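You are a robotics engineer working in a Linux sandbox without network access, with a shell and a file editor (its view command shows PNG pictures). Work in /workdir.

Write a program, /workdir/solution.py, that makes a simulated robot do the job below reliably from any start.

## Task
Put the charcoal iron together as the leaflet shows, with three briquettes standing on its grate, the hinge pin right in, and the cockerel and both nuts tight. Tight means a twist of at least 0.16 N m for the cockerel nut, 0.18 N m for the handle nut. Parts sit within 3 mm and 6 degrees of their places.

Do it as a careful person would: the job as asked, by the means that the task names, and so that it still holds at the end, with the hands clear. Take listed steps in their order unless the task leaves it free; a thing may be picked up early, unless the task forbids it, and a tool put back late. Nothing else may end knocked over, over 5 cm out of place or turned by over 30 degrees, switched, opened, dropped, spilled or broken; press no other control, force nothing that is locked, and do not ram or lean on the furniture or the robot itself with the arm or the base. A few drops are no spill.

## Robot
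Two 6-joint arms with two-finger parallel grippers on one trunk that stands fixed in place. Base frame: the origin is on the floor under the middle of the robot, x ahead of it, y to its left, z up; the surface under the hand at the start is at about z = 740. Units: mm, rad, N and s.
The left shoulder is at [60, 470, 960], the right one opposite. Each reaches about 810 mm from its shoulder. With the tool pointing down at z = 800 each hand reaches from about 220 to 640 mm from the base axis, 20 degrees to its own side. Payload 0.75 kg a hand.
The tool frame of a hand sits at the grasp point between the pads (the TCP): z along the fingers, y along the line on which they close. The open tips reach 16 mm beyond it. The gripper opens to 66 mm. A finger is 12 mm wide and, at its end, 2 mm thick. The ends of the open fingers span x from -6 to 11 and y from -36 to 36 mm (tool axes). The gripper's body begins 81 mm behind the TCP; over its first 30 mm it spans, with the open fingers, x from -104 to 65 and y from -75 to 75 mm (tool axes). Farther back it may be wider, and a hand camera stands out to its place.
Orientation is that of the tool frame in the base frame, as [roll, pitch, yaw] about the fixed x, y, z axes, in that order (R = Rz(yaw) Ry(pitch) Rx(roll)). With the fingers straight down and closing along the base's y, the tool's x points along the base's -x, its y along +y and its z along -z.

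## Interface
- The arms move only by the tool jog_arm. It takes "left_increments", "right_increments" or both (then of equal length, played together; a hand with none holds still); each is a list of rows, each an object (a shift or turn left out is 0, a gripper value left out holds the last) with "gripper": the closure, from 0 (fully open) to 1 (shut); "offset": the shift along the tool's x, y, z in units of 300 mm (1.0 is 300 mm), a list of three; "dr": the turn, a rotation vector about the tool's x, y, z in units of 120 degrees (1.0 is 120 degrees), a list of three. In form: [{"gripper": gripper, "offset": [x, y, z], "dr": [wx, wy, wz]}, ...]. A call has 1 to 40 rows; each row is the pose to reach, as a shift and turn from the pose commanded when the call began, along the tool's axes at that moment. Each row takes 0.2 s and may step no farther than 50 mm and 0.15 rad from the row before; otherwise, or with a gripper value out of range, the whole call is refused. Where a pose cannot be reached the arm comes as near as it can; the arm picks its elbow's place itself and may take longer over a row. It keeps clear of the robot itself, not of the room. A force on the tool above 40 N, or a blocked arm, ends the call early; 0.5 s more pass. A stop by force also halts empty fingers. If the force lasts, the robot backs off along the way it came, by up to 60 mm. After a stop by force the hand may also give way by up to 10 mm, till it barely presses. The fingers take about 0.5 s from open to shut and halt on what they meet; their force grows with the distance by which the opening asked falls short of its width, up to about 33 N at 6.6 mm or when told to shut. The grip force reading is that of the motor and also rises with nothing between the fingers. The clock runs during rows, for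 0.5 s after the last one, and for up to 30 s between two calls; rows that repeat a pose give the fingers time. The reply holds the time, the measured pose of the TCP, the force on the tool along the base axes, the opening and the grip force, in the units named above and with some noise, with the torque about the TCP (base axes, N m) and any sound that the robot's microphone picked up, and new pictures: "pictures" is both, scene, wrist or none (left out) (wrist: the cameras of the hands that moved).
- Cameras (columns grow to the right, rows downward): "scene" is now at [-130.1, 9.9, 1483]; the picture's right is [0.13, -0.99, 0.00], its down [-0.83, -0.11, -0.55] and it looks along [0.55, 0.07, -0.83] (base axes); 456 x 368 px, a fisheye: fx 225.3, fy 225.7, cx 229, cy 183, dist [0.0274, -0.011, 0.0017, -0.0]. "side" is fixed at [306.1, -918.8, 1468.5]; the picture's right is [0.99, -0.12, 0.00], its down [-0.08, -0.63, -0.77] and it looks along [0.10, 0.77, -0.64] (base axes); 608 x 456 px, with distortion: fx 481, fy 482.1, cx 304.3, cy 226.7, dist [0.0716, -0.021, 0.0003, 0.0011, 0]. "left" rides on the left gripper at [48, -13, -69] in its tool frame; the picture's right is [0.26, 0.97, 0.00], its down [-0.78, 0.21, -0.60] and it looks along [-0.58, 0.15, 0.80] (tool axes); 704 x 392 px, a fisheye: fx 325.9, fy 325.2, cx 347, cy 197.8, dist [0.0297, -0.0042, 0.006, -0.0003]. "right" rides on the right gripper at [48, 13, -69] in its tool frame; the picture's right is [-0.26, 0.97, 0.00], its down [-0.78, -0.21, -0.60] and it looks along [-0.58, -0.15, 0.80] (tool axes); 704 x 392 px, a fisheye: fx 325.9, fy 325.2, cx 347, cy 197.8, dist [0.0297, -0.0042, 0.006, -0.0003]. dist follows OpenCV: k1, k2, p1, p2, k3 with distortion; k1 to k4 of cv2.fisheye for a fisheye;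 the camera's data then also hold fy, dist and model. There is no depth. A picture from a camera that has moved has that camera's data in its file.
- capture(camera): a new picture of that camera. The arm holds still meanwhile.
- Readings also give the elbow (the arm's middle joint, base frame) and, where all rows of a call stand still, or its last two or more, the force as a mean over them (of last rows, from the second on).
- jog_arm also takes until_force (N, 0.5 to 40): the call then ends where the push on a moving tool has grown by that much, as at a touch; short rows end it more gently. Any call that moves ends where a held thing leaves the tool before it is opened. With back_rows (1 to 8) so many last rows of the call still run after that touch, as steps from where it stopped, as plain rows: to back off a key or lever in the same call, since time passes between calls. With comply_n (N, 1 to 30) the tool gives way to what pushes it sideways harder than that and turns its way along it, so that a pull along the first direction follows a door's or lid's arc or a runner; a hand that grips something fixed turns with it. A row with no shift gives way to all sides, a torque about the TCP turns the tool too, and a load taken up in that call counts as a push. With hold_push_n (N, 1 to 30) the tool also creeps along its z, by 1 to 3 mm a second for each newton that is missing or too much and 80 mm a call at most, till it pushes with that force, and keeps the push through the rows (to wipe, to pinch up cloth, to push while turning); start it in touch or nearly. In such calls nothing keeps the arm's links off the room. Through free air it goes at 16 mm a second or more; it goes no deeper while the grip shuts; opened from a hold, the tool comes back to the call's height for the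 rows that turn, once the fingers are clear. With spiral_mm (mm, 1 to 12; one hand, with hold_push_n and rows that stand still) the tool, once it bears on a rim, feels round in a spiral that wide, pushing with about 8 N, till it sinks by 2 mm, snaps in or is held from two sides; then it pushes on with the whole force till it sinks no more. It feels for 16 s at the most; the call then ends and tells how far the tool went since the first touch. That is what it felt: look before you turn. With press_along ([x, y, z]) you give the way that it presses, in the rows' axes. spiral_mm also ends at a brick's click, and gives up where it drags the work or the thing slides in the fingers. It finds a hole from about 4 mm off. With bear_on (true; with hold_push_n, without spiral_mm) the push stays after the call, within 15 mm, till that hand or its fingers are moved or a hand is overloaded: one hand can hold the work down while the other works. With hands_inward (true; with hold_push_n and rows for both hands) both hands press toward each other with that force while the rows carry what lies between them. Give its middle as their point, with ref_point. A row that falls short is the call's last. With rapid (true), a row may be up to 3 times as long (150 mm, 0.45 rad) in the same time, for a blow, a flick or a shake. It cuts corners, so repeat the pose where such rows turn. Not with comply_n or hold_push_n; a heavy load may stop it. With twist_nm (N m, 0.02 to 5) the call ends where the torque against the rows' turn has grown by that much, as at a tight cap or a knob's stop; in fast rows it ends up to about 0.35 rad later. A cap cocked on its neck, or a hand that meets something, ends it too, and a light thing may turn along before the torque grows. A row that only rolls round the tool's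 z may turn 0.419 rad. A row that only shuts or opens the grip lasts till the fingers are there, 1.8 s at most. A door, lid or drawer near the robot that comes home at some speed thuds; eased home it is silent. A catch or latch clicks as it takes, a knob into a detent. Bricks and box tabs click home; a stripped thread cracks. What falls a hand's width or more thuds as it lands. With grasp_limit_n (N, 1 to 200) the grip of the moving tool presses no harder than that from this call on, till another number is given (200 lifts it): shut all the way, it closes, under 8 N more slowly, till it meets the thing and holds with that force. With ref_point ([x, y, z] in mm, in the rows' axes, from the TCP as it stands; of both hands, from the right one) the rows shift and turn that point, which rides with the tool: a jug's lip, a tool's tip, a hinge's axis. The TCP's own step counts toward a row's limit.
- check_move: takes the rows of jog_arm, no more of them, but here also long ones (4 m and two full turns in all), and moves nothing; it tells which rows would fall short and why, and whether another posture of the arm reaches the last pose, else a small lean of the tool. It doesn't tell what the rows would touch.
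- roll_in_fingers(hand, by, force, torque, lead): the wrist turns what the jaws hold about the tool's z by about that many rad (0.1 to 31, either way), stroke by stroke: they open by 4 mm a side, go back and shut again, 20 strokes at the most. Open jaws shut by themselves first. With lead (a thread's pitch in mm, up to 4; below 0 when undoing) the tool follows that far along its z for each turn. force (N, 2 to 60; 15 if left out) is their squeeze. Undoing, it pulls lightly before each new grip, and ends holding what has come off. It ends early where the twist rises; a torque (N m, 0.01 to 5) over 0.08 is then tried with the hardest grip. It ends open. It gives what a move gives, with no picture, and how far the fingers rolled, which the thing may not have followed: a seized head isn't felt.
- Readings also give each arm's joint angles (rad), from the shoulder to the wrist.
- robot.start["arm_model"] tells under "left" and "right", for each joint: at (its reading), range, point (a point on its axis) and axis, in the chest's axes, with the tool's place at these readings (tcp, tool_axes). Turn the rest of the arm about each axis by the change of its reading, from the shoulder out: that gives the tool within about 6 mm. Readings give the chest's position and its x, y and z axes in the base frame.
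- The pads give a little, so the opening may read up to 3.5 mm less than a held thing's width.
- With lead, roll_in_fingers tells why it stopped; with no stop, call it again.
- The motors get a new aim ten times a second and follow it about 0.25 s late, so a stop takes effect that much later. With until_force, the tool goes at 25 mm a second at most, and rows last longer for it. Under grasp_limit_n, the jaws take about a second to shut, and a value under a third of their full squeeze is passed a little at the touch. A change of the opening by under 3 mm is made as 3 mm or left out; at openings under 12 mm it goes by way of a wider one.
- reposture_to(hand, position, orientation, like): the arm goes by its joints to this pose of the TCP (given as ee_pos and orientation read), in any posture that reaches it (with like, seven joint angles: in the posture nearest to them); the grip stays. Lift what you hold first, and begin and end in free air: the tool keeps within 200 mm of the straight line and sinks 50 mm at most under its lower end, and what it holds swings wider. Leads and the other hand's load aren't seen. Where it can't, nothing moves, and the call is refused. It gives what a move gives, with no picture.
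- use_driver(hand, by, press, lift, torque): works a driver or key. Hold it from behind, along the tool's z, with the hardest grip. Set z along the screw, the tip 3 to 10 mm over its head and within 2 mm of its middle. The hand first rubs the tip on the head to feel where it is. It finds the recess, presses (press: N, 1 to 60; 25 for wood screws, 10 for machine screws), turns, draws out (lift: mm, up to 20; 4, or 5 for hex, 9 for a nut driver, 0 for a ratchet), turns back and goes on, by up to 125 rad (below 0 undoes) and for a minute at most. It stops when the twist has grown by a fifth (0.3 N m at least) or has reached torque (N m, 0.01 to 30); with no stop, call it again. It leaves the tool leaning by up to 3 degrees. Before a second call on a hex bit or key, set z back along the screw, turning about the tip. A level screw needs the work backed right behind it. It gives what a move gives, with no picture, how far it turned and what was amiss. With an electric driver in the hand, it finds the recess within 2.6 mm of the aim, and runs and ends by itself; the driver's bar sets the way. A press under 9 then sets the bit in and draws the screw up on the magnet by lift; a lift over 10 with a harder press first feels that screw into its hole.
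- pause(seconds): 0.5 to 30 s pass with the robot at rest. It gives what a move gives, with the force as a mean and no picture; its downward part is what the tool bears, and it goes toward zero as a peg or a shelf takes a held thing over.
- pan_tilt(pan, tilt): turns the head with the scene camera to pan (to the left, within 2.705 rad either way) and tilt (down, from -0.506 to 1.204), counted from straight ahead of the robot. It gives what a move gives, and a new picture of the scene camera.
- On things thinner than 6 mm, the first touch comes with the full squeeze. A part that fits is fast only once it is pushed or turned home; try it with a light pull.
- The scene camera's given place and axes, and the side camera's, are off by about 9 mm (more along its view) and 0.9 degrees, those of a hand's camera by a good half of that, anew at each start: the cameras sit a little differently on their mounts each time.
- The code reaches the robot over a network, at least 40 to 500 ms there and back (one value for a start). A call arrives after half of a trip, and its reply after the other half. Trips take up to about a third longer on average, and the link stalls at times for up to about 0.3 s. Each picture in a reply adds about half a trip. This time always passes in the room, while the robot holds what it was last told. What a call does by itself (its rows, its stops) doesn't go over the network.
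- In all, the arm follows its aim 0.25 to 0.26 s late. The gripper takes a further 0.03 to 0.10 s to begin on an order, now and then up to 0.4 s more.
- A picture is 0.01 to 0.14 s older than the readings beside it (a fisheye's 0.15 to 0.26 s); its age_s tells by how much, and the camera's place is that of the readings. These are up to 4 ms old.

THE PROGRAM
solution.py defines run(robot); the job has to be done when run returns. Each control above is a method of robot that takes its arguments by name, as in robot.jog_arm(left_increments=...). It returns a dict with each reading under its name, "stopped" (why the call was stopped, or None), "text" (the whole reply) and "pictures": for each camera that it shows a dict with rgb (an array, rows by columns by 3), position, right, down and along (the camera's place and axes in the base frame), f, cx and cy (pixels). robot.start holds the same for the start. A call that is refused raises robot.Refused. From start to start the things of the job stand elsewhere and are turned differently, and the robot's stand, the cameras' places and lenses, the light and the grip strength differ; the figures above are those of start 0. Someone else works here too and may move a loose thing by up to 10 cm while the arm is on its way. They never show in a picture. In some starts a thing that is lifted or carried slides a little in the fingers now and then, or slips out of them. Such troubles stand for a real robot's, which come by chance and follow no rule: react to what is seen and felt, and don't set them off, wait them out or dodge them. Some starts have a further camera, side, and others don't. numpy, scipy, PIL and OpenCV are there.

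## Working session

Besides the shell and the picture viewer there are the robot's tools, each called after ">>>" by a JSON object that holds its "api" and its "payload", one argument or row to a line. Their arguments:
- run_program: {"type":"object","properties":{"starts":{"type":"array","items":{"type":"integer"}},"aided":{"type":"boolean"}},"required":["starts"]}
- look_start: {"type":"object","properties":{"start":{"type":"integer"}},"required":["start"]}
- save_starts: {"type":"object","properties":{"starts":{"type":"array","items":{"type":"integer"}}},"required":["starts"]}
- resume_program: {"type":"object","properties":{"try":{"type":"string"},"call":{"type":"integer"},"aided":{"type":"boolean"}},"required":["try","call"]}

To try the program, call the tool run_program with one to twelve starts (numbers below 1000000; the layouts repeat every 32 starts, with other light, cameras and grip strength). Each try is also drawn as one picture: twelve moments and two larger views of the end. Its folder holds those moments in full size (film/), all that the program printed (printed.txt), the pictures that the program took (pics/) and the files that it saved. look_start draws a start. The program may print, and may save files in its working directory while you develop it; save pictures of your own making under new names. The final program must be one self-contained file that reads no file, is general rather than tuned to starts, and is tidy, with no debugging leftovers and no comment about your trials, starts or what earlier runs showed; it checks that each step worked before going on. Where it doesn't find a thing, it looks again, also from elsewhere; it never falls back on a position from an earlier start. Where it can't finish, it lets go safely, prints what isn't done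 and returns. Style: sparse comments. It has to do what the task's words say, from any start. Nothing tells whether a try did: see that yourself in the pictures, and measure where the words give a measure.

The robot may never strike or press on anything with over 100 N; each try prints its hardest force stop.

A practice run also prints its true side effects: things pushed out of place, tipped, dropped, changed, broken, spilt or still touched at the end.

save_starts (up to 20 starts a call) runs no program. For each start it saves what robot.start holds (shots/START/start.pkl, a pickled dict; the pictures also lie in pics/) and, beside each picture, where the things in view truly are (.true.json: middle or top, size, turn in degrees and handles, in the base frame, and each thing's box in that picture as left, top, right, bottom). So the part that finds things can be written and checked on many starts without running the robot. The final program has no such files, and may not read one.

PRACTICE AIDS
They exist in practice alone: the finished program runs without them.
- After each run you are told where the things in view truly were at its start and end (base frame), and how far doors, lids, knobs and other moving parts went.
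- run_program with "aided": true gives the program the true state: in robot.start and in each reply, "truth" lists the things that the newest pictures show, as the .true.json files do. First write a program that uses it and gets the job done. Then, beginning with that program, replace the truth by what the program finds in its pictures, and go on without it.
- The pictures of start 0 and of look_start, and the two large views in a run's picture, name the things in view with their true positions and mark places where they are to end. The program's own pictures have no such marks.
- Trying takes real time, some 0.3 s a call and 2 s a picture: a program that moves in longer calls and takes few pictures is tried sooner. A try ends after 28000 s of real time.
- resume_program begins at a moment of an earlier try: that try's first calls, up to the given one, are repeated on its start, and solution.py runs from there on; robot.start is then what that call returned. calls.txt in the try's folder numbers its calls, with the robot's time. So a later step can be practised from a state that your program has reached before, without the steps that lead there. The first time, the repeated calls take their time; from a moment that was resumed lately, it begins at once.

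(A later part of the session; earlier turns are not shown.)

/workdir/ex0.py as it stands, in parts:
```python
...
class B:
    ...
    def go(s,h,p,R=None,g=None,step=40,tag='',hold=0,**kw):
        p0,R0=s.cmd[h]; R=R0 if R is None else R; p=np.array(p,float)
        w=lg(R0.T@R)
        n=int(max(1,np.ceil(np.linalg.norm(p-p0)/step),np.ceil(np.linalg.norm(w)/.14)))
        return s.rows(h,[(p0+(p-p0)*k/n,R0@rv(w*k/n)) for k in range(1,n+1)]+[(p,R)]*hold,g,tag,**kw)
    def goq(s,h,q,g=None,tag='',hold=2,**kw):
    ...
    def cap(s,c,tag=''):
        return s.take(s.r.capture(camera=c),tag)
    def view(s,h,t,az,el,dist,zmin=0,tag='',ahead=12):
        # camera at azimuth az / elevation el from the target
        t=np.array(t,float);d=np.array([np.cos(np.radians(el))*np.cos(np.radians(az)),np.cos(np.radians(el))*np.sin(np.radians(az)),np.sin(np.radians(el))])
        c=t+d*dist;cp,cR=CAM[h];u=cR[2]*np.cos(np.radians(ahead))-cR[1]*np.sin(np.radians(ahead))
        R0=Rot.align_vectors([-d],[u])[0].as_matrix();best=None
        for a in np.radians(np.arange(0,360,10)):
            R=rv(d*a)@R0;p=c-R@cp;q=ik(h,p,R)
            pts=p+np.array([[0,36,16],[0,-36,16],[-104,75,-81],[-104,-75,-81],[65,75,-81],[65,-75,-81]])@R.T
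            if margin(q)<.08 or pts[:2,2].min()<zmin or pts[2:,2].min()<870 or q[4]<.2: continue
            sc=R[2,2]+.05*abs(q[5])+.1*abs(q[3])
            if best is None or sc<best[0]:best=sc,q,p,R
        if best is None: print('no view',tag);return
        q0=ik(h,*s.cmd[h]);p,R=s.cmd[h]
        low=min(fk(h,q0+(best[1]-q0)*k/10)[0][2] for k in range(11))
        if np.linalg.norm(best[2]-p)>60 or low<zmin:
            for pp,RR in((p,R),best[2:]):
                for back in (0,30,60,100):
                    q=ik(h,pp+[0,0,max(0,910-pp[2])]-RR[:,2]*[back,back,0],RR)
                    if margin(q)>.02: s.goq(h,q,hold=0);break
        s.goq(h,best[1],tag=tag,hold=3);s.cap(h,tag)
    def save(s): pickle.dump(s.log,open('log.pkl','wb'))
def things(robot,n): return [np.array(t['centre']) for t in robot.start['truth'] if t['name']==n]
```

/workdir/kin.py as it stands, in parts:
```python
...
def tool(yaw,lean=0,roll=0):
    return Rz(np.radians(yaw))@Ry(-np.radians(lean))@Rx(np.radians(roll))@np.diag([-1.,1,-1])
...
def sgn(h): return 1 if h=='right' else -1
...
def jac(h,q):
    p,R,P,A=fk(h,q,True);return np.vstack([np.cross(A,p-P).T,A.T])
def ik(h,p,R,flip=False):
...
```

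```bash
cd /workdir; cat > plot.py <<'E'
import numpy as np,cv2
COL=[(200,0,0),(0,0,220),(0,150,0),(0,150,200),(200,0,200),(120,120,0),(0,0,0)]
def plot(series,title='',w=420,h=300,dots=True):
    im=np.full((h,w,3),255,np.uint8)
    X=np.concatenate([np.asarray(s[0],float) for s in series]);Y=np.concatenate([np.asarray(s[1],float) for s in series])
    x0,x1,y0,y1=X.min(),X.max()+1e-9,Y.min(),Y.max()+1e-9
    f=lambda x,y:(int(45+(x-x0)/(x1-x0)*(w-55)),int(h-20-(y-y0)/(y1-y0)*(h-40)))
    for t in np.linspace(0,1,5):
        x=x0+t*(x1-x0);y=y0+t*(y1-y0)
        cv2.line(im,f(x,y0),f(x,y1),(225,)*3);cv2.line(im,f(x0,y),f(x1,y),(225,)*3)
        cv2.putText(im,'%.3g'%x,(f(x,y0)[0]-15,h-5),0,.38,(0,0,0));cv2.putText(im,'%.3g'%y,(2,f(x0,y)[1]),0,.38,(0,0,0))
    for i,s in enumerate(series):
        P=[f(a,b) for a,b in zip(s[0],s[1])]
        if len(s)<3:
            for a,b in zip(P,P[1:]): cv2.line(im,a,b,COL[i%7],1,16)
        if dots:
            for a in P: cv2.circle(im,a,2,COL[i%7],-1)
    cv2.putText(im,title,(50,13),0,.45,(0,0,0));return im
def grid(ims,n,path=None):
    H=max(i.shape[0] for i in ims);W=max(i.shape[1] for i in ims)
    ims=[cv2.copyMakeBorder(i,0,H-i.shape[0],0,W-i.shape[1],0) for i in ims]
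    while len(ims)%n: ims.append(np.zeros_like(ims[0]))
    g=np.vstack([np.hstack(ims[i:i+n]) for i in range(0,len(ims),n)])
    if path: cv2.imwrite(path,g)
    return g
E
python3 - <<'E'
import pickle,numpy as np
from kin import *;from plot import *
ims=[];ims2=[]
for j in range(6):
  S=[];S2=[]
  for s in (1,3):
    L=pickle.load(open(f'runs/005_start{s}/log.pkl','rb'))
    h='right';q0=ik(h,[400,-150,900],tool(0,0))
    l=[x for x in L if x['tag']==f'j{j}']
    qc=np.array([ik(h,*x['cmd'][h]) for x in l])-q0
    qm=np.array([ik(h,x[h+'_ee_pos'],Rot.from_euler('xyz',x[h+'_orientation']).as_matrix()) for x in l])-q0
    tau=np.array([jac(h,q0).T@np.r_[np.array(x[h+'_wrist_force'])/1000,x[h+'_ft_torque']] for x in l])
    S.append((np.degrees(qc[:,j]),np.degrees(qm[:,j])));S2.append((np.degrees(qc-qm)[:,j],tau[:,j],0))
  ims.append(plot(S,f'j{j} cmd vs meas'));ims2.append(plot(S2,f'j{j} err vs tau'))
grid(ims+ims2,4,'v/a.png')
for x in L[-4:]: print(x['right_ee_pos'],x['right_orientation'],x['right_wrist_force'],x['right_ft_torque'],x['right_joint angles'])
E
```

```text
[400.2, -150.2, 900.2] [3.138, -0.003, -3.136] [-0.9, -0.2, -0.5] [-0.02, -0.08, 0.05] [0.752, 0.454, 0.0, 1.468, 0.005, 1.22, 0.745]
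[400.2, -150.1, 900.2] [3.138, -0.003, -3.136] [-1.0, -0.9, -0.2] [-0.01, -0.08, 0.03] [0.752, 0.454, 0.0, 1.468, 0.005, 1.22, 0.745]
[400.2, -150.1, 900.2] [3.138, -0.003, -3.136] [-0.6, -0.4, -0.5] [-0.05, -0.07, 0.01] [0.752, 0.454, 0.0, 1.468, 0.005, 1.22, 0.745]
[400.2, -150.1, 900.2] [3.138, -0.003, -3.136] [-0.9, -0.4, 0.0] [0.02, -0.09, 0.04] [0.752, 0.454, 0.0, 1.468, 0.005, 1.22, 0.745]
```

View /workdir/v/a.png

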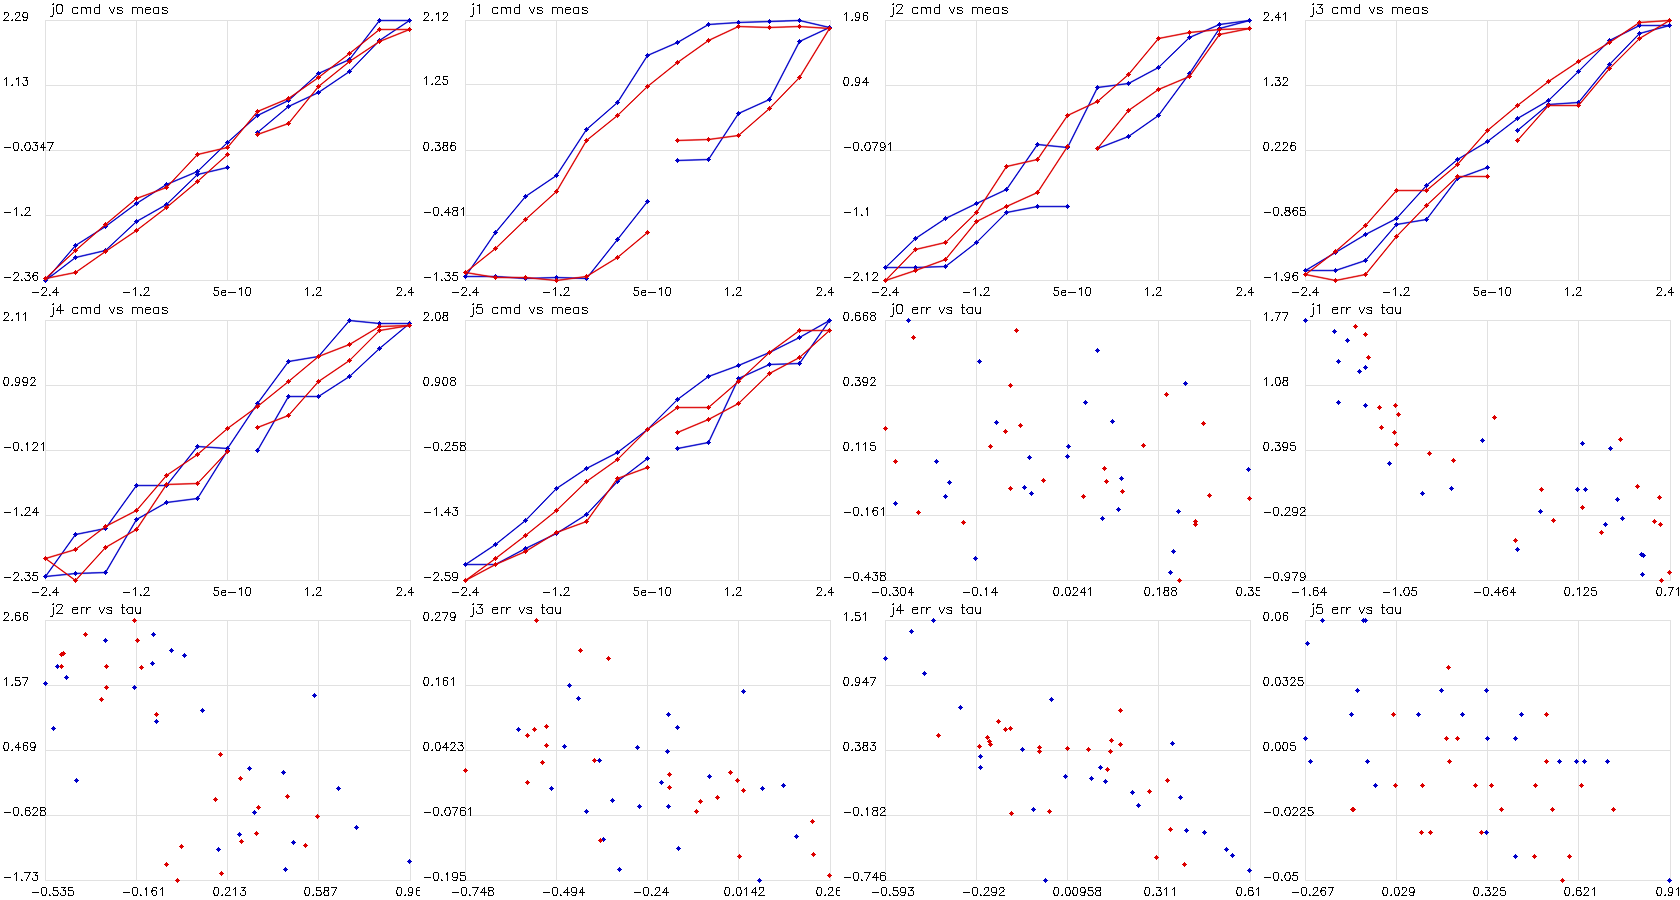

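```bash
cd /workdir; python3 - <<'E'
import pickle,numpy as np
from kin import *
np.set_printoptions(linewidth=200,suppress=True)
L=pickle.load(open(f'runs/005_start1/log.pkl','rb'))
h='right';q0=ik(h,[400,-150,900],tool(0,0))
for x in L[1:26]+L[-27:]:
    qc=ik(h,*x['cmd'][h])-q0
    qm=ik(h,x[h+'_ee_pos'],Rot.from_euler('xyz',x[h+'_orientation']).as_matrix())-q0
    tau=jac(h,q0).T@np.r_[np.array(x[h+'_wrist_force'])/1000,x[h+'_ft_torque']]
    print(x['tag'],np.degrees(qc).sum().round(1),np.degrees(qm).round(2),x[h+'_ee_pos'])
E
```

```text
 -0.0 [ 0.02 -0.27 -0.45  0.17  0.33  0.05] [400.6, -148.5, 904.4]
j0 0.4 [ 0.28 -0.24 -0.41  0.12  0.23  0.04] [399.3, -146.9, 904.0]
j0 0.8 [ 0.74 -0.16 -0.38  0.16  0.24  0.08] [396.4, -144.3, 903.2]
j0 1.2 [ 0.99 -0.23 -0.29  0.16  0.22  0.04] [394.8, -143.1, 903.3]
j0 1.6 [ 1.38 -0.15 -0.37  0.16  0.23  0.03] [392.8, -140.6, 903.1]
j0 2.0 [ 1.91 -0.21 -0.29  0.12  0.23  0.06] [389.5, -137.9, 903.1]
j0 2.4 [ 2.28 -0.05 -0.4   0.16  0.31  0.01] [387.4, -135.6, 902.4]
j0 2.0 [ 2.29 -0.03 -0.41  0.16  0.31 -0.09] [387.4, -135.5, 902.3]
j0 1.6 [ 1.57 -0.07 -0.31  0.29  0.12 -0.22] [391.3, -139.2, 902.1]
j0 1.2 [ 1.33 -0.04 -0.35  0.38  0.22 -0.2 ] [392.4, -140.5, 902.1]
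j0 0.8 [ 0.84 -0.04 -0.33  0.33  0.4  -0.22] [394.8, -144.0, 902.0]
j0 0.4 [ 0.59 -0.01 -0.33  0.3  -0.08 -0.24] [397.5, -144.4, 901.7]
j0 -0.0 [ 0.1  -0.   -0.3   0.21 -0.04 -0.17] [400.2, -147.7, 901.5]
j0 -0.4 [-0.42 -0.04 -0.23  0.29  0.02 -0.2 ] [402.6, -151.0, 901.5]
j0 -0.8 [-0.66  0.02 -0.3   0.33  0.14 -0.28] [403.7, -152.4, 901.3]
j0 -1.2 [-0.99 -0.01 -0.25  0.24  0.2  -0.18] [405.4, -154.9, 901.3]
j0 -1.6 [-1.4   0.04 -0.19  0.24  0.09 -0.08] [407.7, -157.4, 900.6]
j0 -2.0 [-1.74 -0.01  0.12  0.29 -0.29 -0.14] [409.2, -159.5, 899.5]
j0 -2.4 [-2.36  0.02  0.11  0.46 -0.22 -0.3 ] [412.0, -163.0, 899.3]
j0 -2.0 [-1.95  0.08  0.02  0.15 -0.07  0.21] [410.4, -161.3, 899.3]
j0 -1.6 [-1.84  0.03  0.12  0.37 -0.08 -0.1 ] [409.0, -160.4, 899.2]
j0 -1.2 [-1.31  0.01  0.11  0.37 -0.05 -0.02] [406.1, -157.2, 899.4]
j0 -0.8 [-1.01  0.02  0.11  0.42 -0.18 -0.03] [404.7, -155.0, 899.3]
j0 -0.4 [-0.48  0.02  0.08  0.16 -0.25  0.07] [402.6, -152.2, 899.4]
j0 -0.0 [-0.35 -0.06  0.2   0.33 -0.28 -0.09] [401.2, -151.3, 899.5]
j5 0.4 [-0.12  0.19 -0.07  0.24 -0.18 -0.24] [400.7, -149.6, 898.8]
j5 0.8 [-0.08  0.15  0.    0.37 -0.24 -0.12] [400.1, -149.1, 898.8]
j5 1.2 [-0.13  0.12  0.04  0.07 -0.23  1.03] [400.9, -150.3, 898.8]
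j5 1.6 [-0.15  0.15  0.    0.29 -0.17  1.28] [400.5, -149.9, 898.8]
j5 2.0 [-0.14  0.13  0.02  0.29 -0.18  1.29] [400.4, -149.9, 898.8]
j5 2.4 [-0.14  0.13  0.03  0.33 -0.31  2.08] [400.6, -149.5, 898.8]
j5 2.0 [-0.12  0.17 -0.04  0.32  0.3   1.76] [399.2, -150.6, 898.8]
j5 1.6 [-0.1   0.17 -0.04  0.28  0.17  1.5 ] [399.5, -150.3, 898.8]
j5 1.2 [-0.11  0.16 -0.01  0.28 -0.02  1.26] [399.9, -150.0, 898.7]
j5 0.8 [-0.09  0.2  -0.04  0.24 -0.05  1.07] [400.1, -149.8, 898.6]
j5 0.4 [-0.13  0.19 -0.02  0.33 -0.16  0.65] [400.3, -149.7, 898.5]
j5 -0.0 [-0.1   0.16  0.05  0.29 -0.22  0.12] [400.2, -149.7, 898.5]
j5 -0.4 [-0.11  0.16  0.01  0.29 -0.19 -0.3 ] [400.3, -149.7, 898.6]
j5 -0.8 [-0.11  0.16  0.01  0.29 -0.19 -0.59] [400.3, -149.7, 898.6]
j5 -1.2 [-0.13  0.06  0.18  0.25 -0.38 -0.94] [400.4, -150.0, 898.6]
j5 -1.6 [-0.15  0.09  0.14  0.25 -0.28 -1.53] [400.4, -150.2, 898.6]
j5 -2.0 [-0.09  0.08  0.11  0.17  0.04 -1.96] [399.5, -150.7, 898.8]
j5 -2.4 [-0.13  0.05  0.15  0.27 -0.04 -2.32] [399.6, -150.6, 898.9]
j5 -2.0 [-0.13  0.05  0.15  0.27 -0.04 -2.32] [399.6, -150.6, 898.9]
j5 -1.6 [-0.13  0.04  0.15  0.27 -0.04 -2.04] [399.6, -150.6, 898.9]
j5 -1.2 [-0.14  0.05  0.12  0.28 -0.02 -1.76] [399.7, -150.6, 899.0]
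j5 -0.8 [-0.14  0.08  0.09  0.28 -0.02 -1.41] [399.8, -150.5, 898.9]
j5 -0.4 [-0.12  0.05  0.13  0.24 -0.23 -0.82] [400.2, -150.1, 899.0]
j5 -0.0 [-0.12  0.11  0.21  0.24 -0.37 -0.41] [400.2, -150.1, 898.1]
pause -0.0 [-0.12  0.06  0.3   0.24 -0.42 -0.42] [400.0, -150.3, 898.0]
pause -0.0 [-0.13  0.04  0.39  0.24 -0.48 -0.43] [399.9, -150.5, 897.8]
pause -0.0 [-0.13  0.01  0.43  0.24 -0.5  -0.43] [399.8, -150.6, 897.8]
```

```bash
cd /workdir; cat kin.py ex0.py > solution.py; cat >> solution.py <<'E'
def run(robot):
    b=B(robot);b.quiet=True
    T=lambda n:things(robot,n)
    b.goq('right',ik('right',[330,-400,1000],tool(10,0)))
    b.goq('left',ik('left',[330,400,1000],tool(-10,0)))
    for h,lst in (('left',[('charcoal iron body',210,865),('iron lid',200,870),('fire grate',160,830)]),('right',[('air shutter',115,780),('cockerel nut',125,785),('hinge pin',135,785),('heat shield',145,785),('wooden handle',160,785),('handle nut',120,780),('long sleeve',130,790)])):
        for n,d,z in lst:
            t=T(n)[0]
            a0=np.degrees(np.arctan2(-470*sgn(h)-t[1],60-t[0]))
            V=[(0,88),(0,50),(70,50),(-70,50),(0,30)]
            if h=='left':V+=[(130,55),(-130,55),(45,30),(-45,30)]
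            if n in('handle nut','long sleeve'):V=V[:2]
            for a,e in V: b.view(h,t,a0+a,e,d,z if e>40 else z-25,tag=f'{n}_{a}_{e}')
        b.go(h,b.cmd[h][0]+[-15,0,60])
        b.goq(h,ik(h,[330,-400*sgn(h),1000],tool(10*sgn(h),0)))
    for h in ('left','right'):
        for g in (0,.25,.5,.75,1):
            b.go(h,b.cmd[h][0],g=g,hold=4);b.cap(h,f'grip{g}')
    b.save()
E
```

```text
(no output)
```

>>> {"api": "run_program", "payload": {
  "starts": [3,8],
  "aided": true
}}

```text
start 3: the program ran to its end; ended at 187 s after 113 calls; force stops 0; side effects: none; picture: runs/006_start3/film.png
truly, at the start (base frame, mm): charcoal iron body middle [507.0, 108.0, 787.0], turned -100.0 degrees; air shutter middle [397.0, -450.0, 746.0], turned 53.0 degrees; fire grate middle [485.0, 343.0, 768.0], turned -81.0 degrees; charcoal briquette middle [554.0, 530.0, 762.0], turned -149.0 degrees; charcoal briquette middle [600.0, 455.0, 762.0], turned 72.0 degrees; charcoal briquette middle [586.0, 313.0, 762.0], turned 23.0 degrees; iron lid middle [319.0, 356.0, 792.0], turned -96.0 degrees; hinge pin middle [435.0, -299.0, 756.0], turned -86.0 degrees; heat shield middle [558.0, -241.0, 759.0], turned -107.0 degrees; wooden handle middle [318.0, 101.0, 752.0], turned 129.0 degrees; short sleeve middle [630.0, -66.0, 750.0], turned 56.0 degrees; long sleeve middle [323.0, -58.0, 759.0], turned -31.0 degrees; short sleeve middle [515.0, -438.0, 750.0], turned -128.0 degrees; long sleeve middle [384.0, -7.0, 759.0], turned 173.0 degrees; cockerel nut middle [304.0, -244.0, 752.0], turned 138.0 degrees; handle nut middle [537.0, -357.0, 747.0], turned 173.0 degrees
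truly, at the end (base frame, mm): charcoal iron body middle [507.0, 108.0, 787.0], turned -100.0 degrees; air shutter middle [397.0, -450.0, 746.0], turned 53.0 degrees; fire grate middle [485.0, 343.0, 768.0], turned -81.0 degrees; charcoal briquette middle [554.0, 530.0, 762.0], turned -149.0 degrees; charcoal briquette middle [600.0, 455.0, 762.0], turned 72.0 degrees; charcoal briquette middle [586.0, 313.0, 762.0], turned 23.0 degrees; iron lid middle [319.0, 356.0, 792.0], turned -96.0 degrees; hinge pin middle [435.0, -299.0, 756.0], turned -86.0 degrees; heat shield middle [558.0, -241.0, 759.0], turned -107.0 degrees; wooden handle middle [318.0, 101.0, 752.0], turned 129.0 degrees; short sleeve middle [630.0, -66.0, 750.0], turned 56.0 degrees; long sleeve middle [323.0, -58.0, 759.0], turned -31.0 degrees; short sleeve middle [515.0, -438.0, 750.0], turned -128.0 degrees; long sleeve middle [384.0, -7.0, 759.0], turned 173.0 degrees; cockerel nut middle [304.0, -244.0, 752.0], turned 138.0 degrees; handle nut middle [537.0, -357.0, 747.0], turned 173.0 degrees
no view charcoal iron body_130_55
no view charcoal iron body_-130_55
   !! left hand out of reach, approached as far as the arm can: row 2 (row 2: the arm would meet the robot's body; short by 14.0 mm and 0.0 rad)
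no view fire grate_0_88
no view fire grate_0_50
no view fire grate_70_50
no view fire grate_-70_50
no view fire grate_0_30
no view fire grate_130_55
no view fire grate_-130_55
no view fire grate_45_30
no view fire grate_-45_30
no view air shutter_0_88
no view air shutter_0_50
no view air shutter_70_50
no view air shutter_-70_50
no view air shutter_0_30
no view cockerel nut_0_88
no view cockerel nut_0_50
no view cockerel nut_70_50
no view cockerel nut_-70_50
no view cockerel nut_0_30
no view hinge pin_0_88
no view hinge pin_0_50
no view hinge pin_70_50
no view hinge pin_-70_50
no view hinge pin_0_30
no view heat shield_0_88
no view heat shield_0_30
no view wooden handle_0_88
no view wooden handle_0_30
no view handle nut_0_88
no view handle nut_0_50
no view long sleeve_0_88
no view long sleeve_0_50

start 8: the program ran to its end; ended at 195 s after 123 calls; force stops 0; side effects: none; picture: runs/006_start8/film.png
truly, at the start (base frame, mm): charcoal iron body middle [390.0, 232.0, 787.0], turned -172.0 degrees; air shutter middle [441.0, 6.0, 746.0], turned -108.0 degrees; fire grate middle [488.0, 420.0, 768.0], turned -85.0 degrees; charcoal briquette middle [736.0, 471.0, 762.0], turned 67.0 degrees; charcoal briquette middle [610.0, 368.0, 762.0], turned 92.0 degrees; charcoal briquette middle [584.0, 171.0, 762.0], turned -69.0 degrees; iron lid middle [352.0, 467.0, 792.0], turned 90.0 degrees; hinge pin middle [441.0, -303.0, 756.0], turned -93.0 degrees; heat shield middle [565.0, -160.0, 759.0], turned -85.0 degrees; wooden handle middle [322.0, -3.0, 752.0], turned 95.0 degrees; short sleeve middle [484.0, -67.0, 750.0], turned 33.0 degrees; long sleeve middle [519.0, -14.0, 759.0], turned 86.0 degrees; short sleeve middle [504.0,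 -201.0, 747.0], turned -87.0 degrees; long sleeve middle [447.0, -237.0, 767.0], turned -87.0 degrees; cockerel nut middle [311.0, -365.0, 753.0], turned -50.0 degrees; handle nut middle [490.0, -411.0, 747.0], turned -161.0 degrees
truly, at the end (base frame, mm): charcoal iron body middle [386.0, 159.0, 787.0], turned -174.0 degrees; air shutter middle [441.0, 6.0, 746.0], turned -108.0 degrees; fire grate middle [488.0, 420.0, 768.0], turned -85.0 degrees; charcoal briquette middle [736.0, 471.0, 762.0], turned 67.0 degrees; charcoal briquette middle [610.0, 368.0, 762.0], turned 92.0 degrees; charcoal briquette middle [584.0, 171.0, 762.0], turned -69.0 degrees; iron lid middle [352.0, 467.0, 792.0], turned 90.0 degrees; hinge pin middle [441.0, -303.0, 756.0], turned -93.0 degrees; heat shield middle [565.0, -160.0, 759.0], turned -85.0 degrees; wooden handle middle [322.0, -3.0, 752.0], turned 95.0 degrees; short sleeve middle [484.0, -67.0, 750.0], turned 33.0 degrees; long sleeve middle [519.0, -14.0, 759.0], turned 86.0 degrees; short sleeve middle [504.0, -201.0, 747.0], turned -87.0 degrees; long sleeve middle [447.0, -237.0, 767.0], turned -87.0 degrees; cockerel nut middle [311.0, -365.0, 753.0], turned -50.0 degrees; handle nut middle [490.0, -411.0, 747.0], turned -161.0 degrees
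no view fire grate_0_88
no view fire grate_0_50
no view fire grate_70_50
no view fire grate_-70_50
no view fire grate_0_30
no view fire grate_130_55
no view fire grate_-130_55
no view fire grate_45_30
no view fire grate_-45_30
no view air shutter_0_88
no view air shutter_0_50
no view air shutter_70_50
no view air shutter_-70_50
no view air shutter_0_30
no view cockerel nut_0_88
no view cockerel nut_0_50
no view cockerel nut_70_50
no view cockerel nut_-70_50
no view cockerel nut_0_30
no view hinge pin_0_88
no view hinge pin_0_50
no view hinge pin_70_50
no view hinge pin_-70_50
no view hinge pin_0_30
no view heat shield_0_88
no view heat shield_0_30
no view wooden handle_0_88
no view wooden handle_0_30
no view handle nut_0_88
no view handle nut_0_50
no view long sleeve_0_88
no view long sleeve_0_50
```

```bash
cd /workdir; cat runs/006_start*/printed.txt | cut -c1-150
```

```text
no view charcoal iron body_130_55
no view charcoal iron body_-130_55
   !! left hand out of reach, approached as far as the arm can: row 2 (row 2: the arm would meet the robot's body; short by 14.0 mm and 0.0 rad)
no view fire grate_0_88
no view fire grate_0_50
no view fire grate_70_50
no view fire grate_-70_50
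no view fire grate_0_30
no view fire grate_130_55
no view fire grate_-130_55
no view fire grate_45_30
no view fire grate_-45_30
no view air shutter_0_88
no view air shutter_0_50
no view air shutter_70_50
no view air shutter_-70_50
no view air shutter_0_30
no view cockerel nut_0_88
no view cockerel nut_0_50
no view cockerel nut_70_50
no view cockerel nut_-70_50
no view cockerel nut_0_30
no view hinge pin_0_88
no view hinge pin_0_50
no view hinge pin_70_50
no view hinge pin_-70_50
no view hinge pin_0_30
no view heat shield_0_88
no view heat shield_0_30
no view wooden handle_0_88
no view wooden handle_0_30
no view handle nut_0_88
no view handle nut_0_50
no view long sleeve_0_88
no view long sleeve_0_50
no view fire grate_0_88
no view fire grate_0_50
no view fire grate_70_50
no view fire grate_-70_50
no view fire grate_0_30
no view fire grate_130_55
no view fire grate_-130_55
no view fire grate_45_30
no view fire grate_-45_30
no view air shutter_0_88
no view air shutter_0_50
no view air shutter_70_50
no view air shutter_-70_50
no view air shutter_0_30
no view cockerel nut_0_88
no view cockerel nut_0_50
no view cockerel nut_70_50
no view cockerel nut_-70_50
no view cockerel nut_0_30
no view hinge pin_0_88
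no view hinge pin_0_50
no view hinge pin_70_50
no view hinge pin_-70_50
no view hinge pin_0_30
no view heat shield_0_88
no view heat shield_0_30
no view wooden handle_0_88
no view wooden handle_0_30
no view handle nut_0_88
no view handle nut_0_50
no view long sleeve_0_88
no view long sleeve_0_50
```

```bash
cd /workdir; sed -i "s/('charcoal iron body',210,865),('iron lid',200,870),('fire grate',160,830)/('fire grate',165,795)/; s/115,780/125,765/; s/125,785/135,768/; s/135,785/140,770/; s/145,785/150,770/; s/160,785/160,770/; s/120,780/125,760/; s/130,790/140,775/; s/z if e>40 else z-25/z if e>40 else z-10/; s/(0,30)\]/(0,30),(140,55)]/" solution.py; sed -i "s/pts\[2:,2\].min()<870/pts[2:,2].min()<zmin+30/" solution.py ex0.py; sed -i "s/if best is None: print('no view',tag);return/if best is None: return/" solution.py ex0.py
cat > show.py <<'E'
import pickle,cv2,numpy as np,sys
from plot import grid
def pics(run,pre=''):
    L=pickle.load(open(f'runs/{run}/log.pkl','rb'))
    return [(l['tag'],h,c,l) for l in L if l['tag'].startswith(pre) for h,c in l['pictures'].items()]
def gam(im,g=.6): return (255*(im/255.)**g).astype(np.uint8)
if __name__=='__main__':
    P=pics(sys.argv[1],sys.argv[2]);ims=[]
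    for i,(t,h,c,l) in enumerate(P):
        im=gam(c['rgb'][::-1,::-1,::-1]).copy();cv2.putText(im,f'{i} {t}',(5,15),0,.5,(0,0,255));ims.append(im)
    grid(ims,3 if len(ims)>4 else 2,'v/a.png')
E
python3 show.py 006_start8 charcoal
```

```text
(no output)
```

View /workdir/v/a.png

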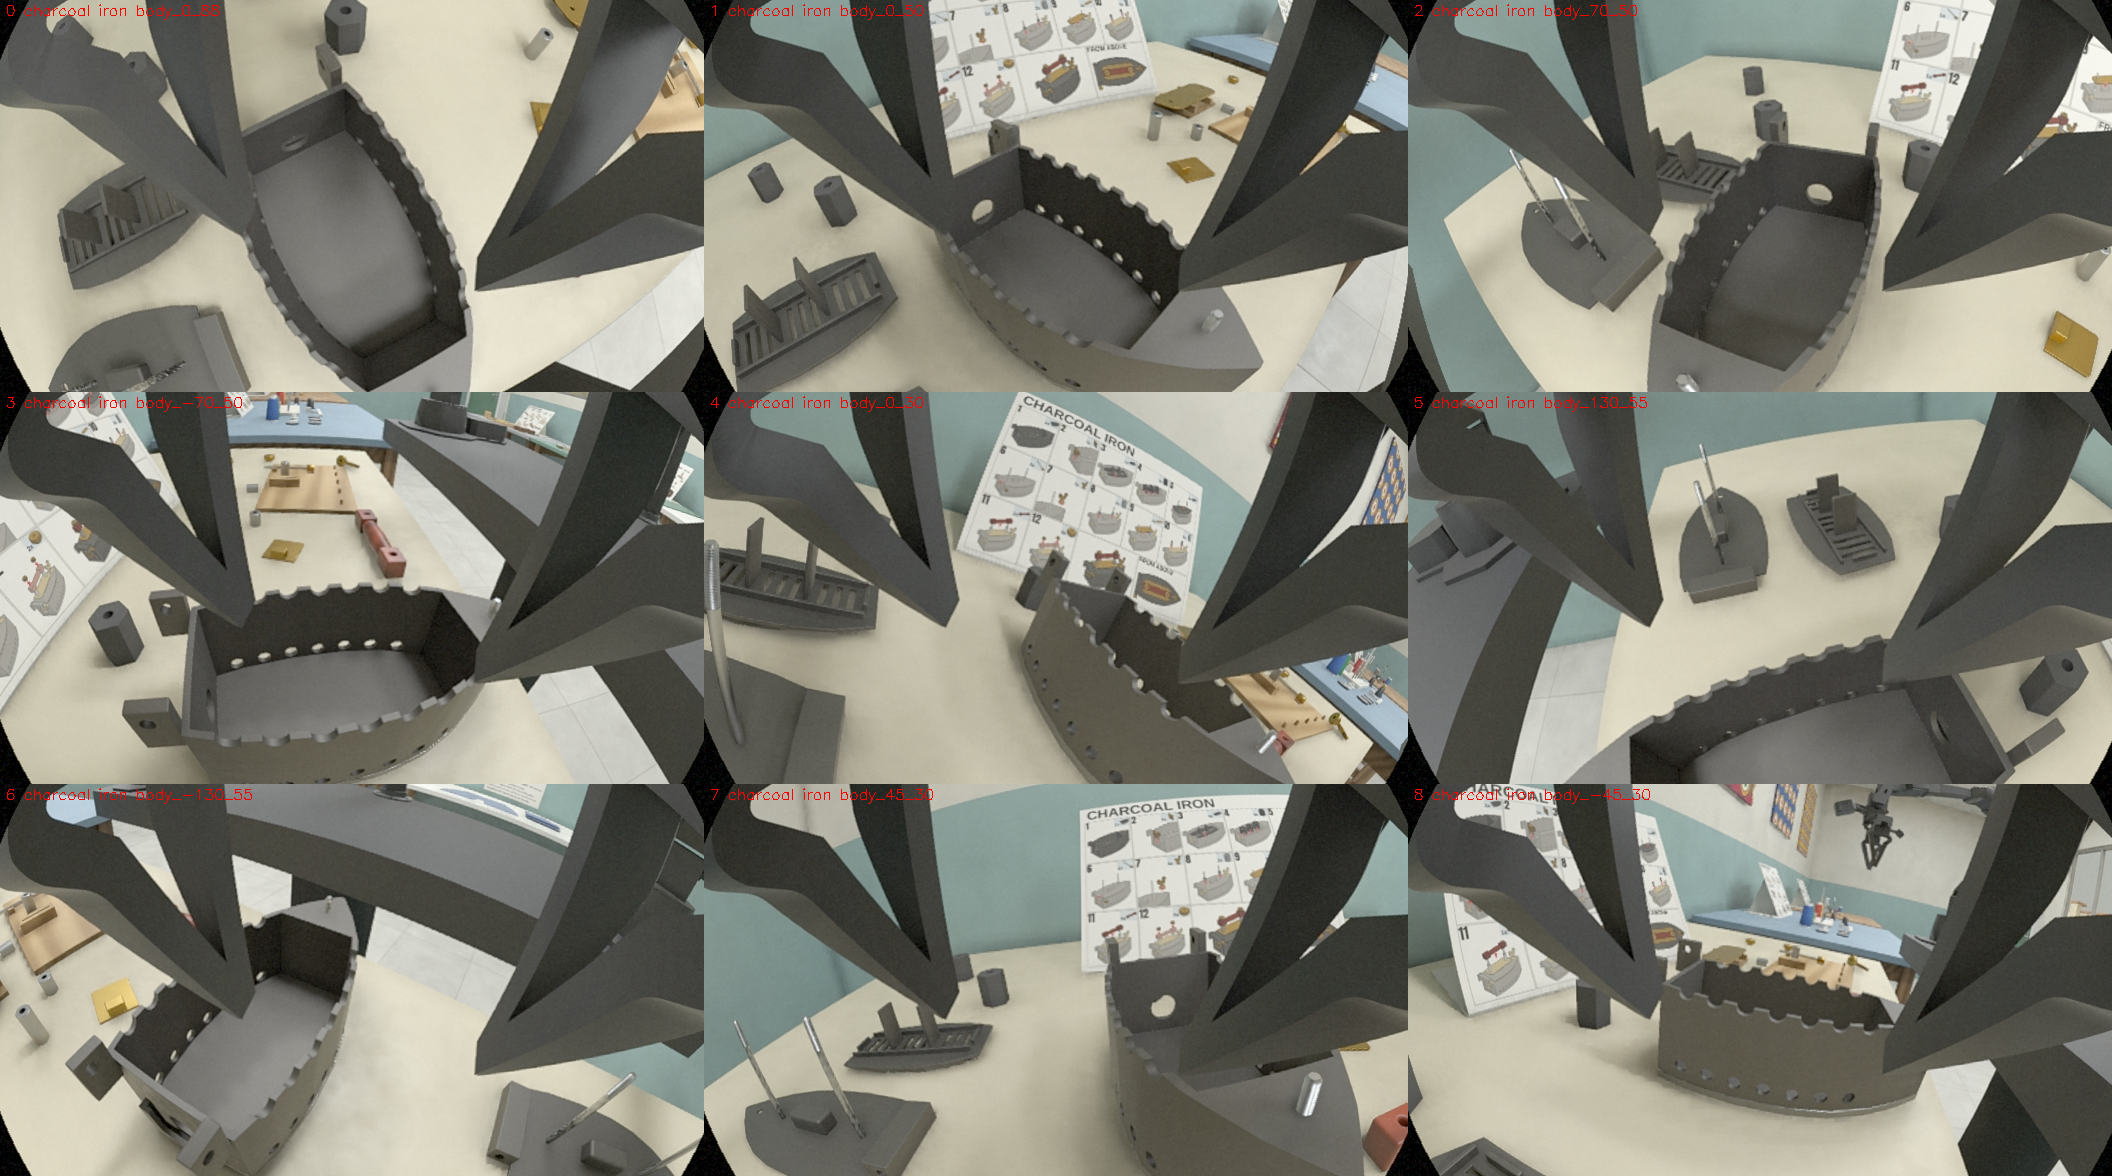

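>>> {"api": "run_program", "payload": {
  "starts": [3],
  "aided": true
}}

```text
start 3: the program ran to its end; ended at 282 s after 156 calls; force stops 0; side effects: none; picture: runs/007_start3/film.png
truly, at the start (base frame, mm): charcoal iron body middle [507.0, 108.0, 787.0], turned -100.0 degrees; air shutter middle [397.0, -450.0, 746.0], turned 53.0 degrees; fire grate middle [485.0, 343.0, 768.0], turned -81.0 degrees; charcoal briquette middle [554.0, 530.0, 762.0], turned -149.0 degrees; charcoal briquette middle [600.0, 455.0, 762.0], turned 72.0 degrees; charcoal briquette middle [586.0, 313.0, 762.0], turned 23.0 degrees; iron lid middle [319.0, 356.0, 792.0], turned -96.0 degrees; hinge pin middle [435.0, -299.0, 756.0], turned -86.0 degrees; heat shield middle [558.0, -241.0, 759.0], turned -107.0 degrees; wooden handle middle [318.0, 101.0, 752.0], turned 129.0 degrees; short sleeve middle [630.0, -66.0, 750.0], turned 56.0 degrees; long sleeve middle [323.0, -58.0, 759.0], turned -31.0 degrees; short sleeve middle [515.0, -438.0, 750.0], turned -128.0 degrees; long sleeve middle [384.0, -7.0, 759.0], turned 173.0 degrees; cockerel nut middle [304.0, -244.0, 752.0], turned 138.0 degrees; handle nut middle [537.0, -357.0, 747.0], turned 173.0 degrees
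truly, at the end (base frame, mm): charcoal iron body middle [507.0, 108.0, 787.0], turned -100.0 degrees; air shutter middle [396.0, -455.0, 746.0], turned 58.0 degrees; fire grate middle [485.0, 343.0, 768.0], turned -81.0 degrees; charcoal briquette middle [554.0, 530.0, 762.0], turned -149.0 degrees; charcoal briquette middle [600.0, 455.0, 762.0], turned 72.0 degrees; charcoal briquette middle [586.0, 313.0, 762.0], turned 23.0 degrees; iron lid middle [319.0, 356.0, 792.0], turned -96.0 degrees; hinge pin middle [437.0, -298.0, 756.0], turned -85.0 degrees; heat shield middle [558.0, -241.0, 759.0], turned -107.0 degrees; wooden handle middle [318.0, 101.0, 752.0], turned 129.0 degrees; short sleeve middle [630.0, -66.0, 750.0], turned 56.0 degrees; long sleeve middle [335.0, -96.0, 759.0], turned -21.0 degrees; short sleeve middle [515.0, -438.0, 750.0], turned -128.0 degrees; long sleeve middle [384.0, -7.0, 759.0], turned 173.0 degrees; cockerel nut middle [304.0, -244.0, 752.0], turned 137.0 degrees; handle nut middle [537.0, -357.0, 747.0], turned 173.0 degrees
   !! right hand out of reach, approached as far as the arm can: row 11 (row 11: the arm would meet the robot's body; short by 7.0 mm and 0.052 rad)
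   !! right hand out of reach, approached as far as the arm can: row 15 (row 15: the arm is stretched; short by 9.0 mm and 0.07 rad)
   !! right hand out of reach, approached as far as the arm can: row 8 (row 8: the arm is stretched; short by 14.0 mm and 0.035 rad)
   !! right hand out of reach, approached as far as the arm can: row 1 (row 1: the arm is stretched; short by 37.0 mm and 0.0 rad)
   !! right hand out of reach, approached as far as the arm can: row 6 (row 6: joint 4 at its end (1 is at the shoulder); short by 12.0 mm and 0.087 rad)
   !! right hand out of reach, approached as far as the arm can: row 1 (row 1: the arm would meet the robot's body; short by 8.0 mm and 0.0 rad)
   !! right hand out of reach, approached as far as the arm can: row 2 (row 2: joint 4 at its end (1 is at the shoulder); short by 12.0 mm and 0.035 rad)
```

```bash
cd /workdir; python3 - <<'E'
from show import *
P=pics('007_start3');ims=[]
for i,(t,h,c,l) in enumerate(P):
    if t.startswith(('start','grip')):continue
    im=gam(c['rgb'][::-1,::-1,::-1],.75)[110:,200:500].copy();cv2.putText(im,f'{i} {t}',(5,15),0,.5,(0,0,255));ims.append(im)
grid(ims,7,'v/a.png')
E
```

```text
(no output)
```

View /workdir/v/a.png

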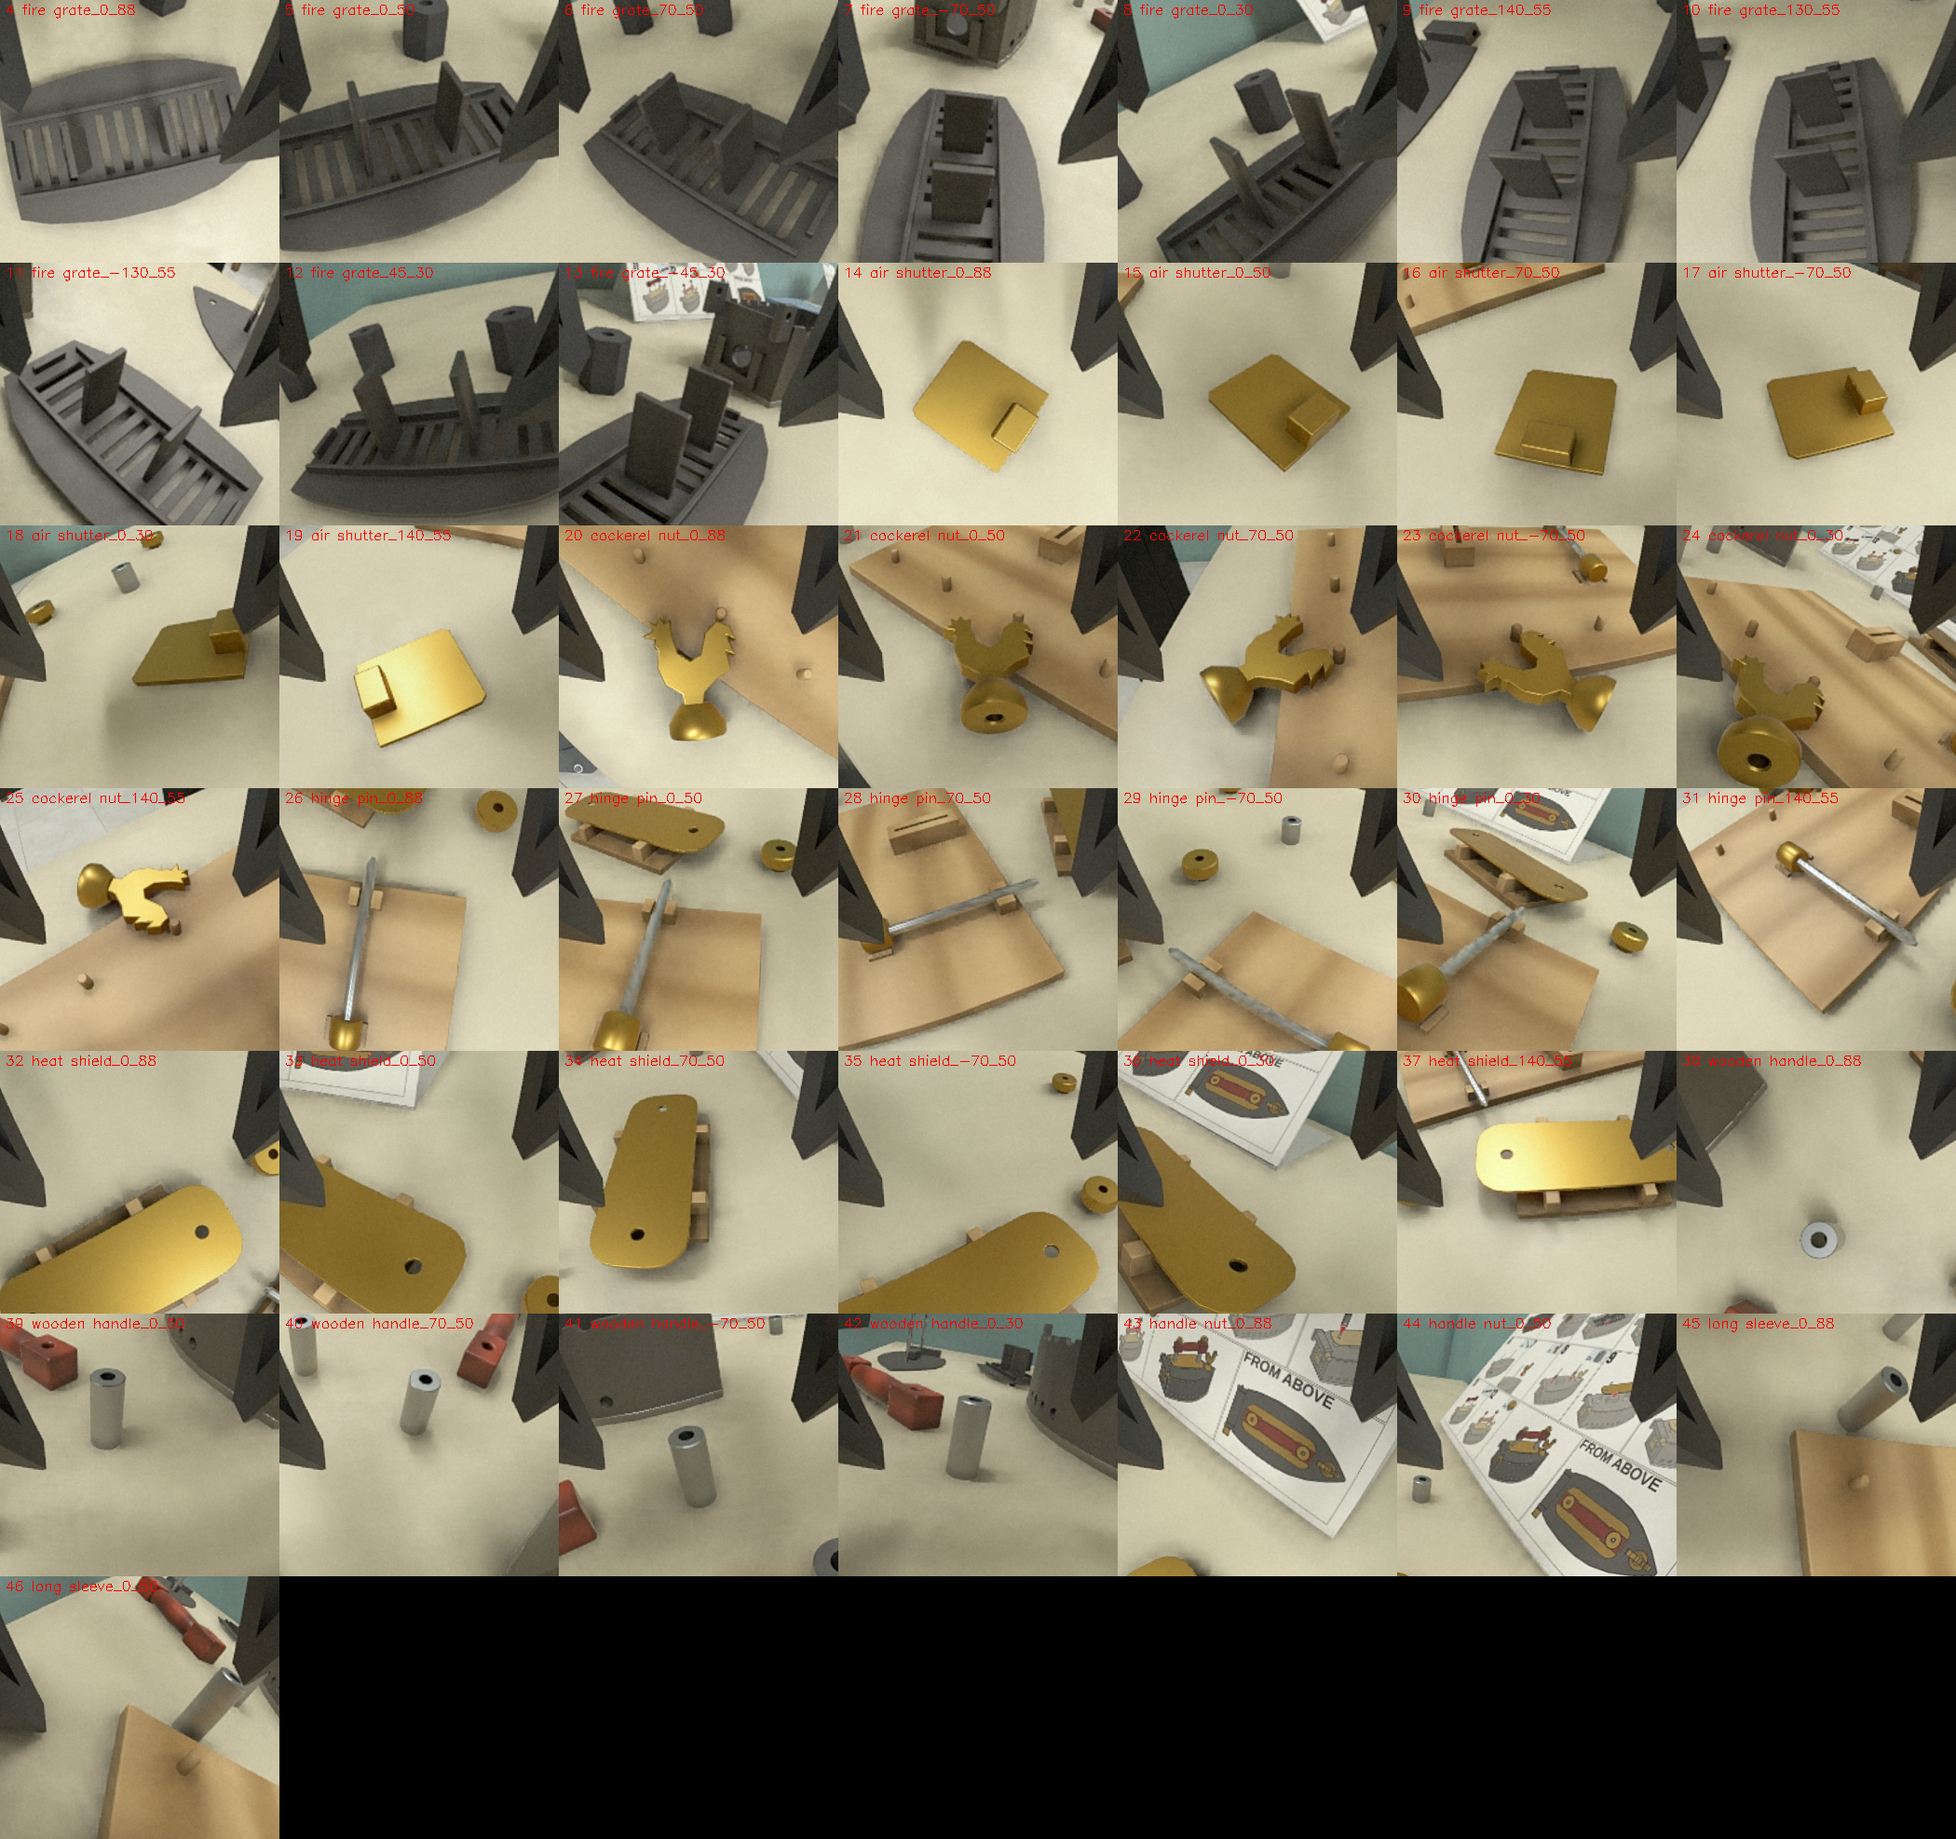

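```bash
cd /workdir
python3 - <<'E'
from show import *
P=pics('006_start3');ims=[]
for i,(t,h,c,l) in enumerate(P):
    if not t.startswith(('char','iron')):continue
    im=gam(c['rgb'][::-1,::-1,::-1],.5)[60:,120:600].copy();cv2.putText(im,f'{i} {t}',(5,15),0,.5,(0,0,255));ims.append(im)
grid(ims,4,'v/a.png')
E
```

```text
(no output)
```

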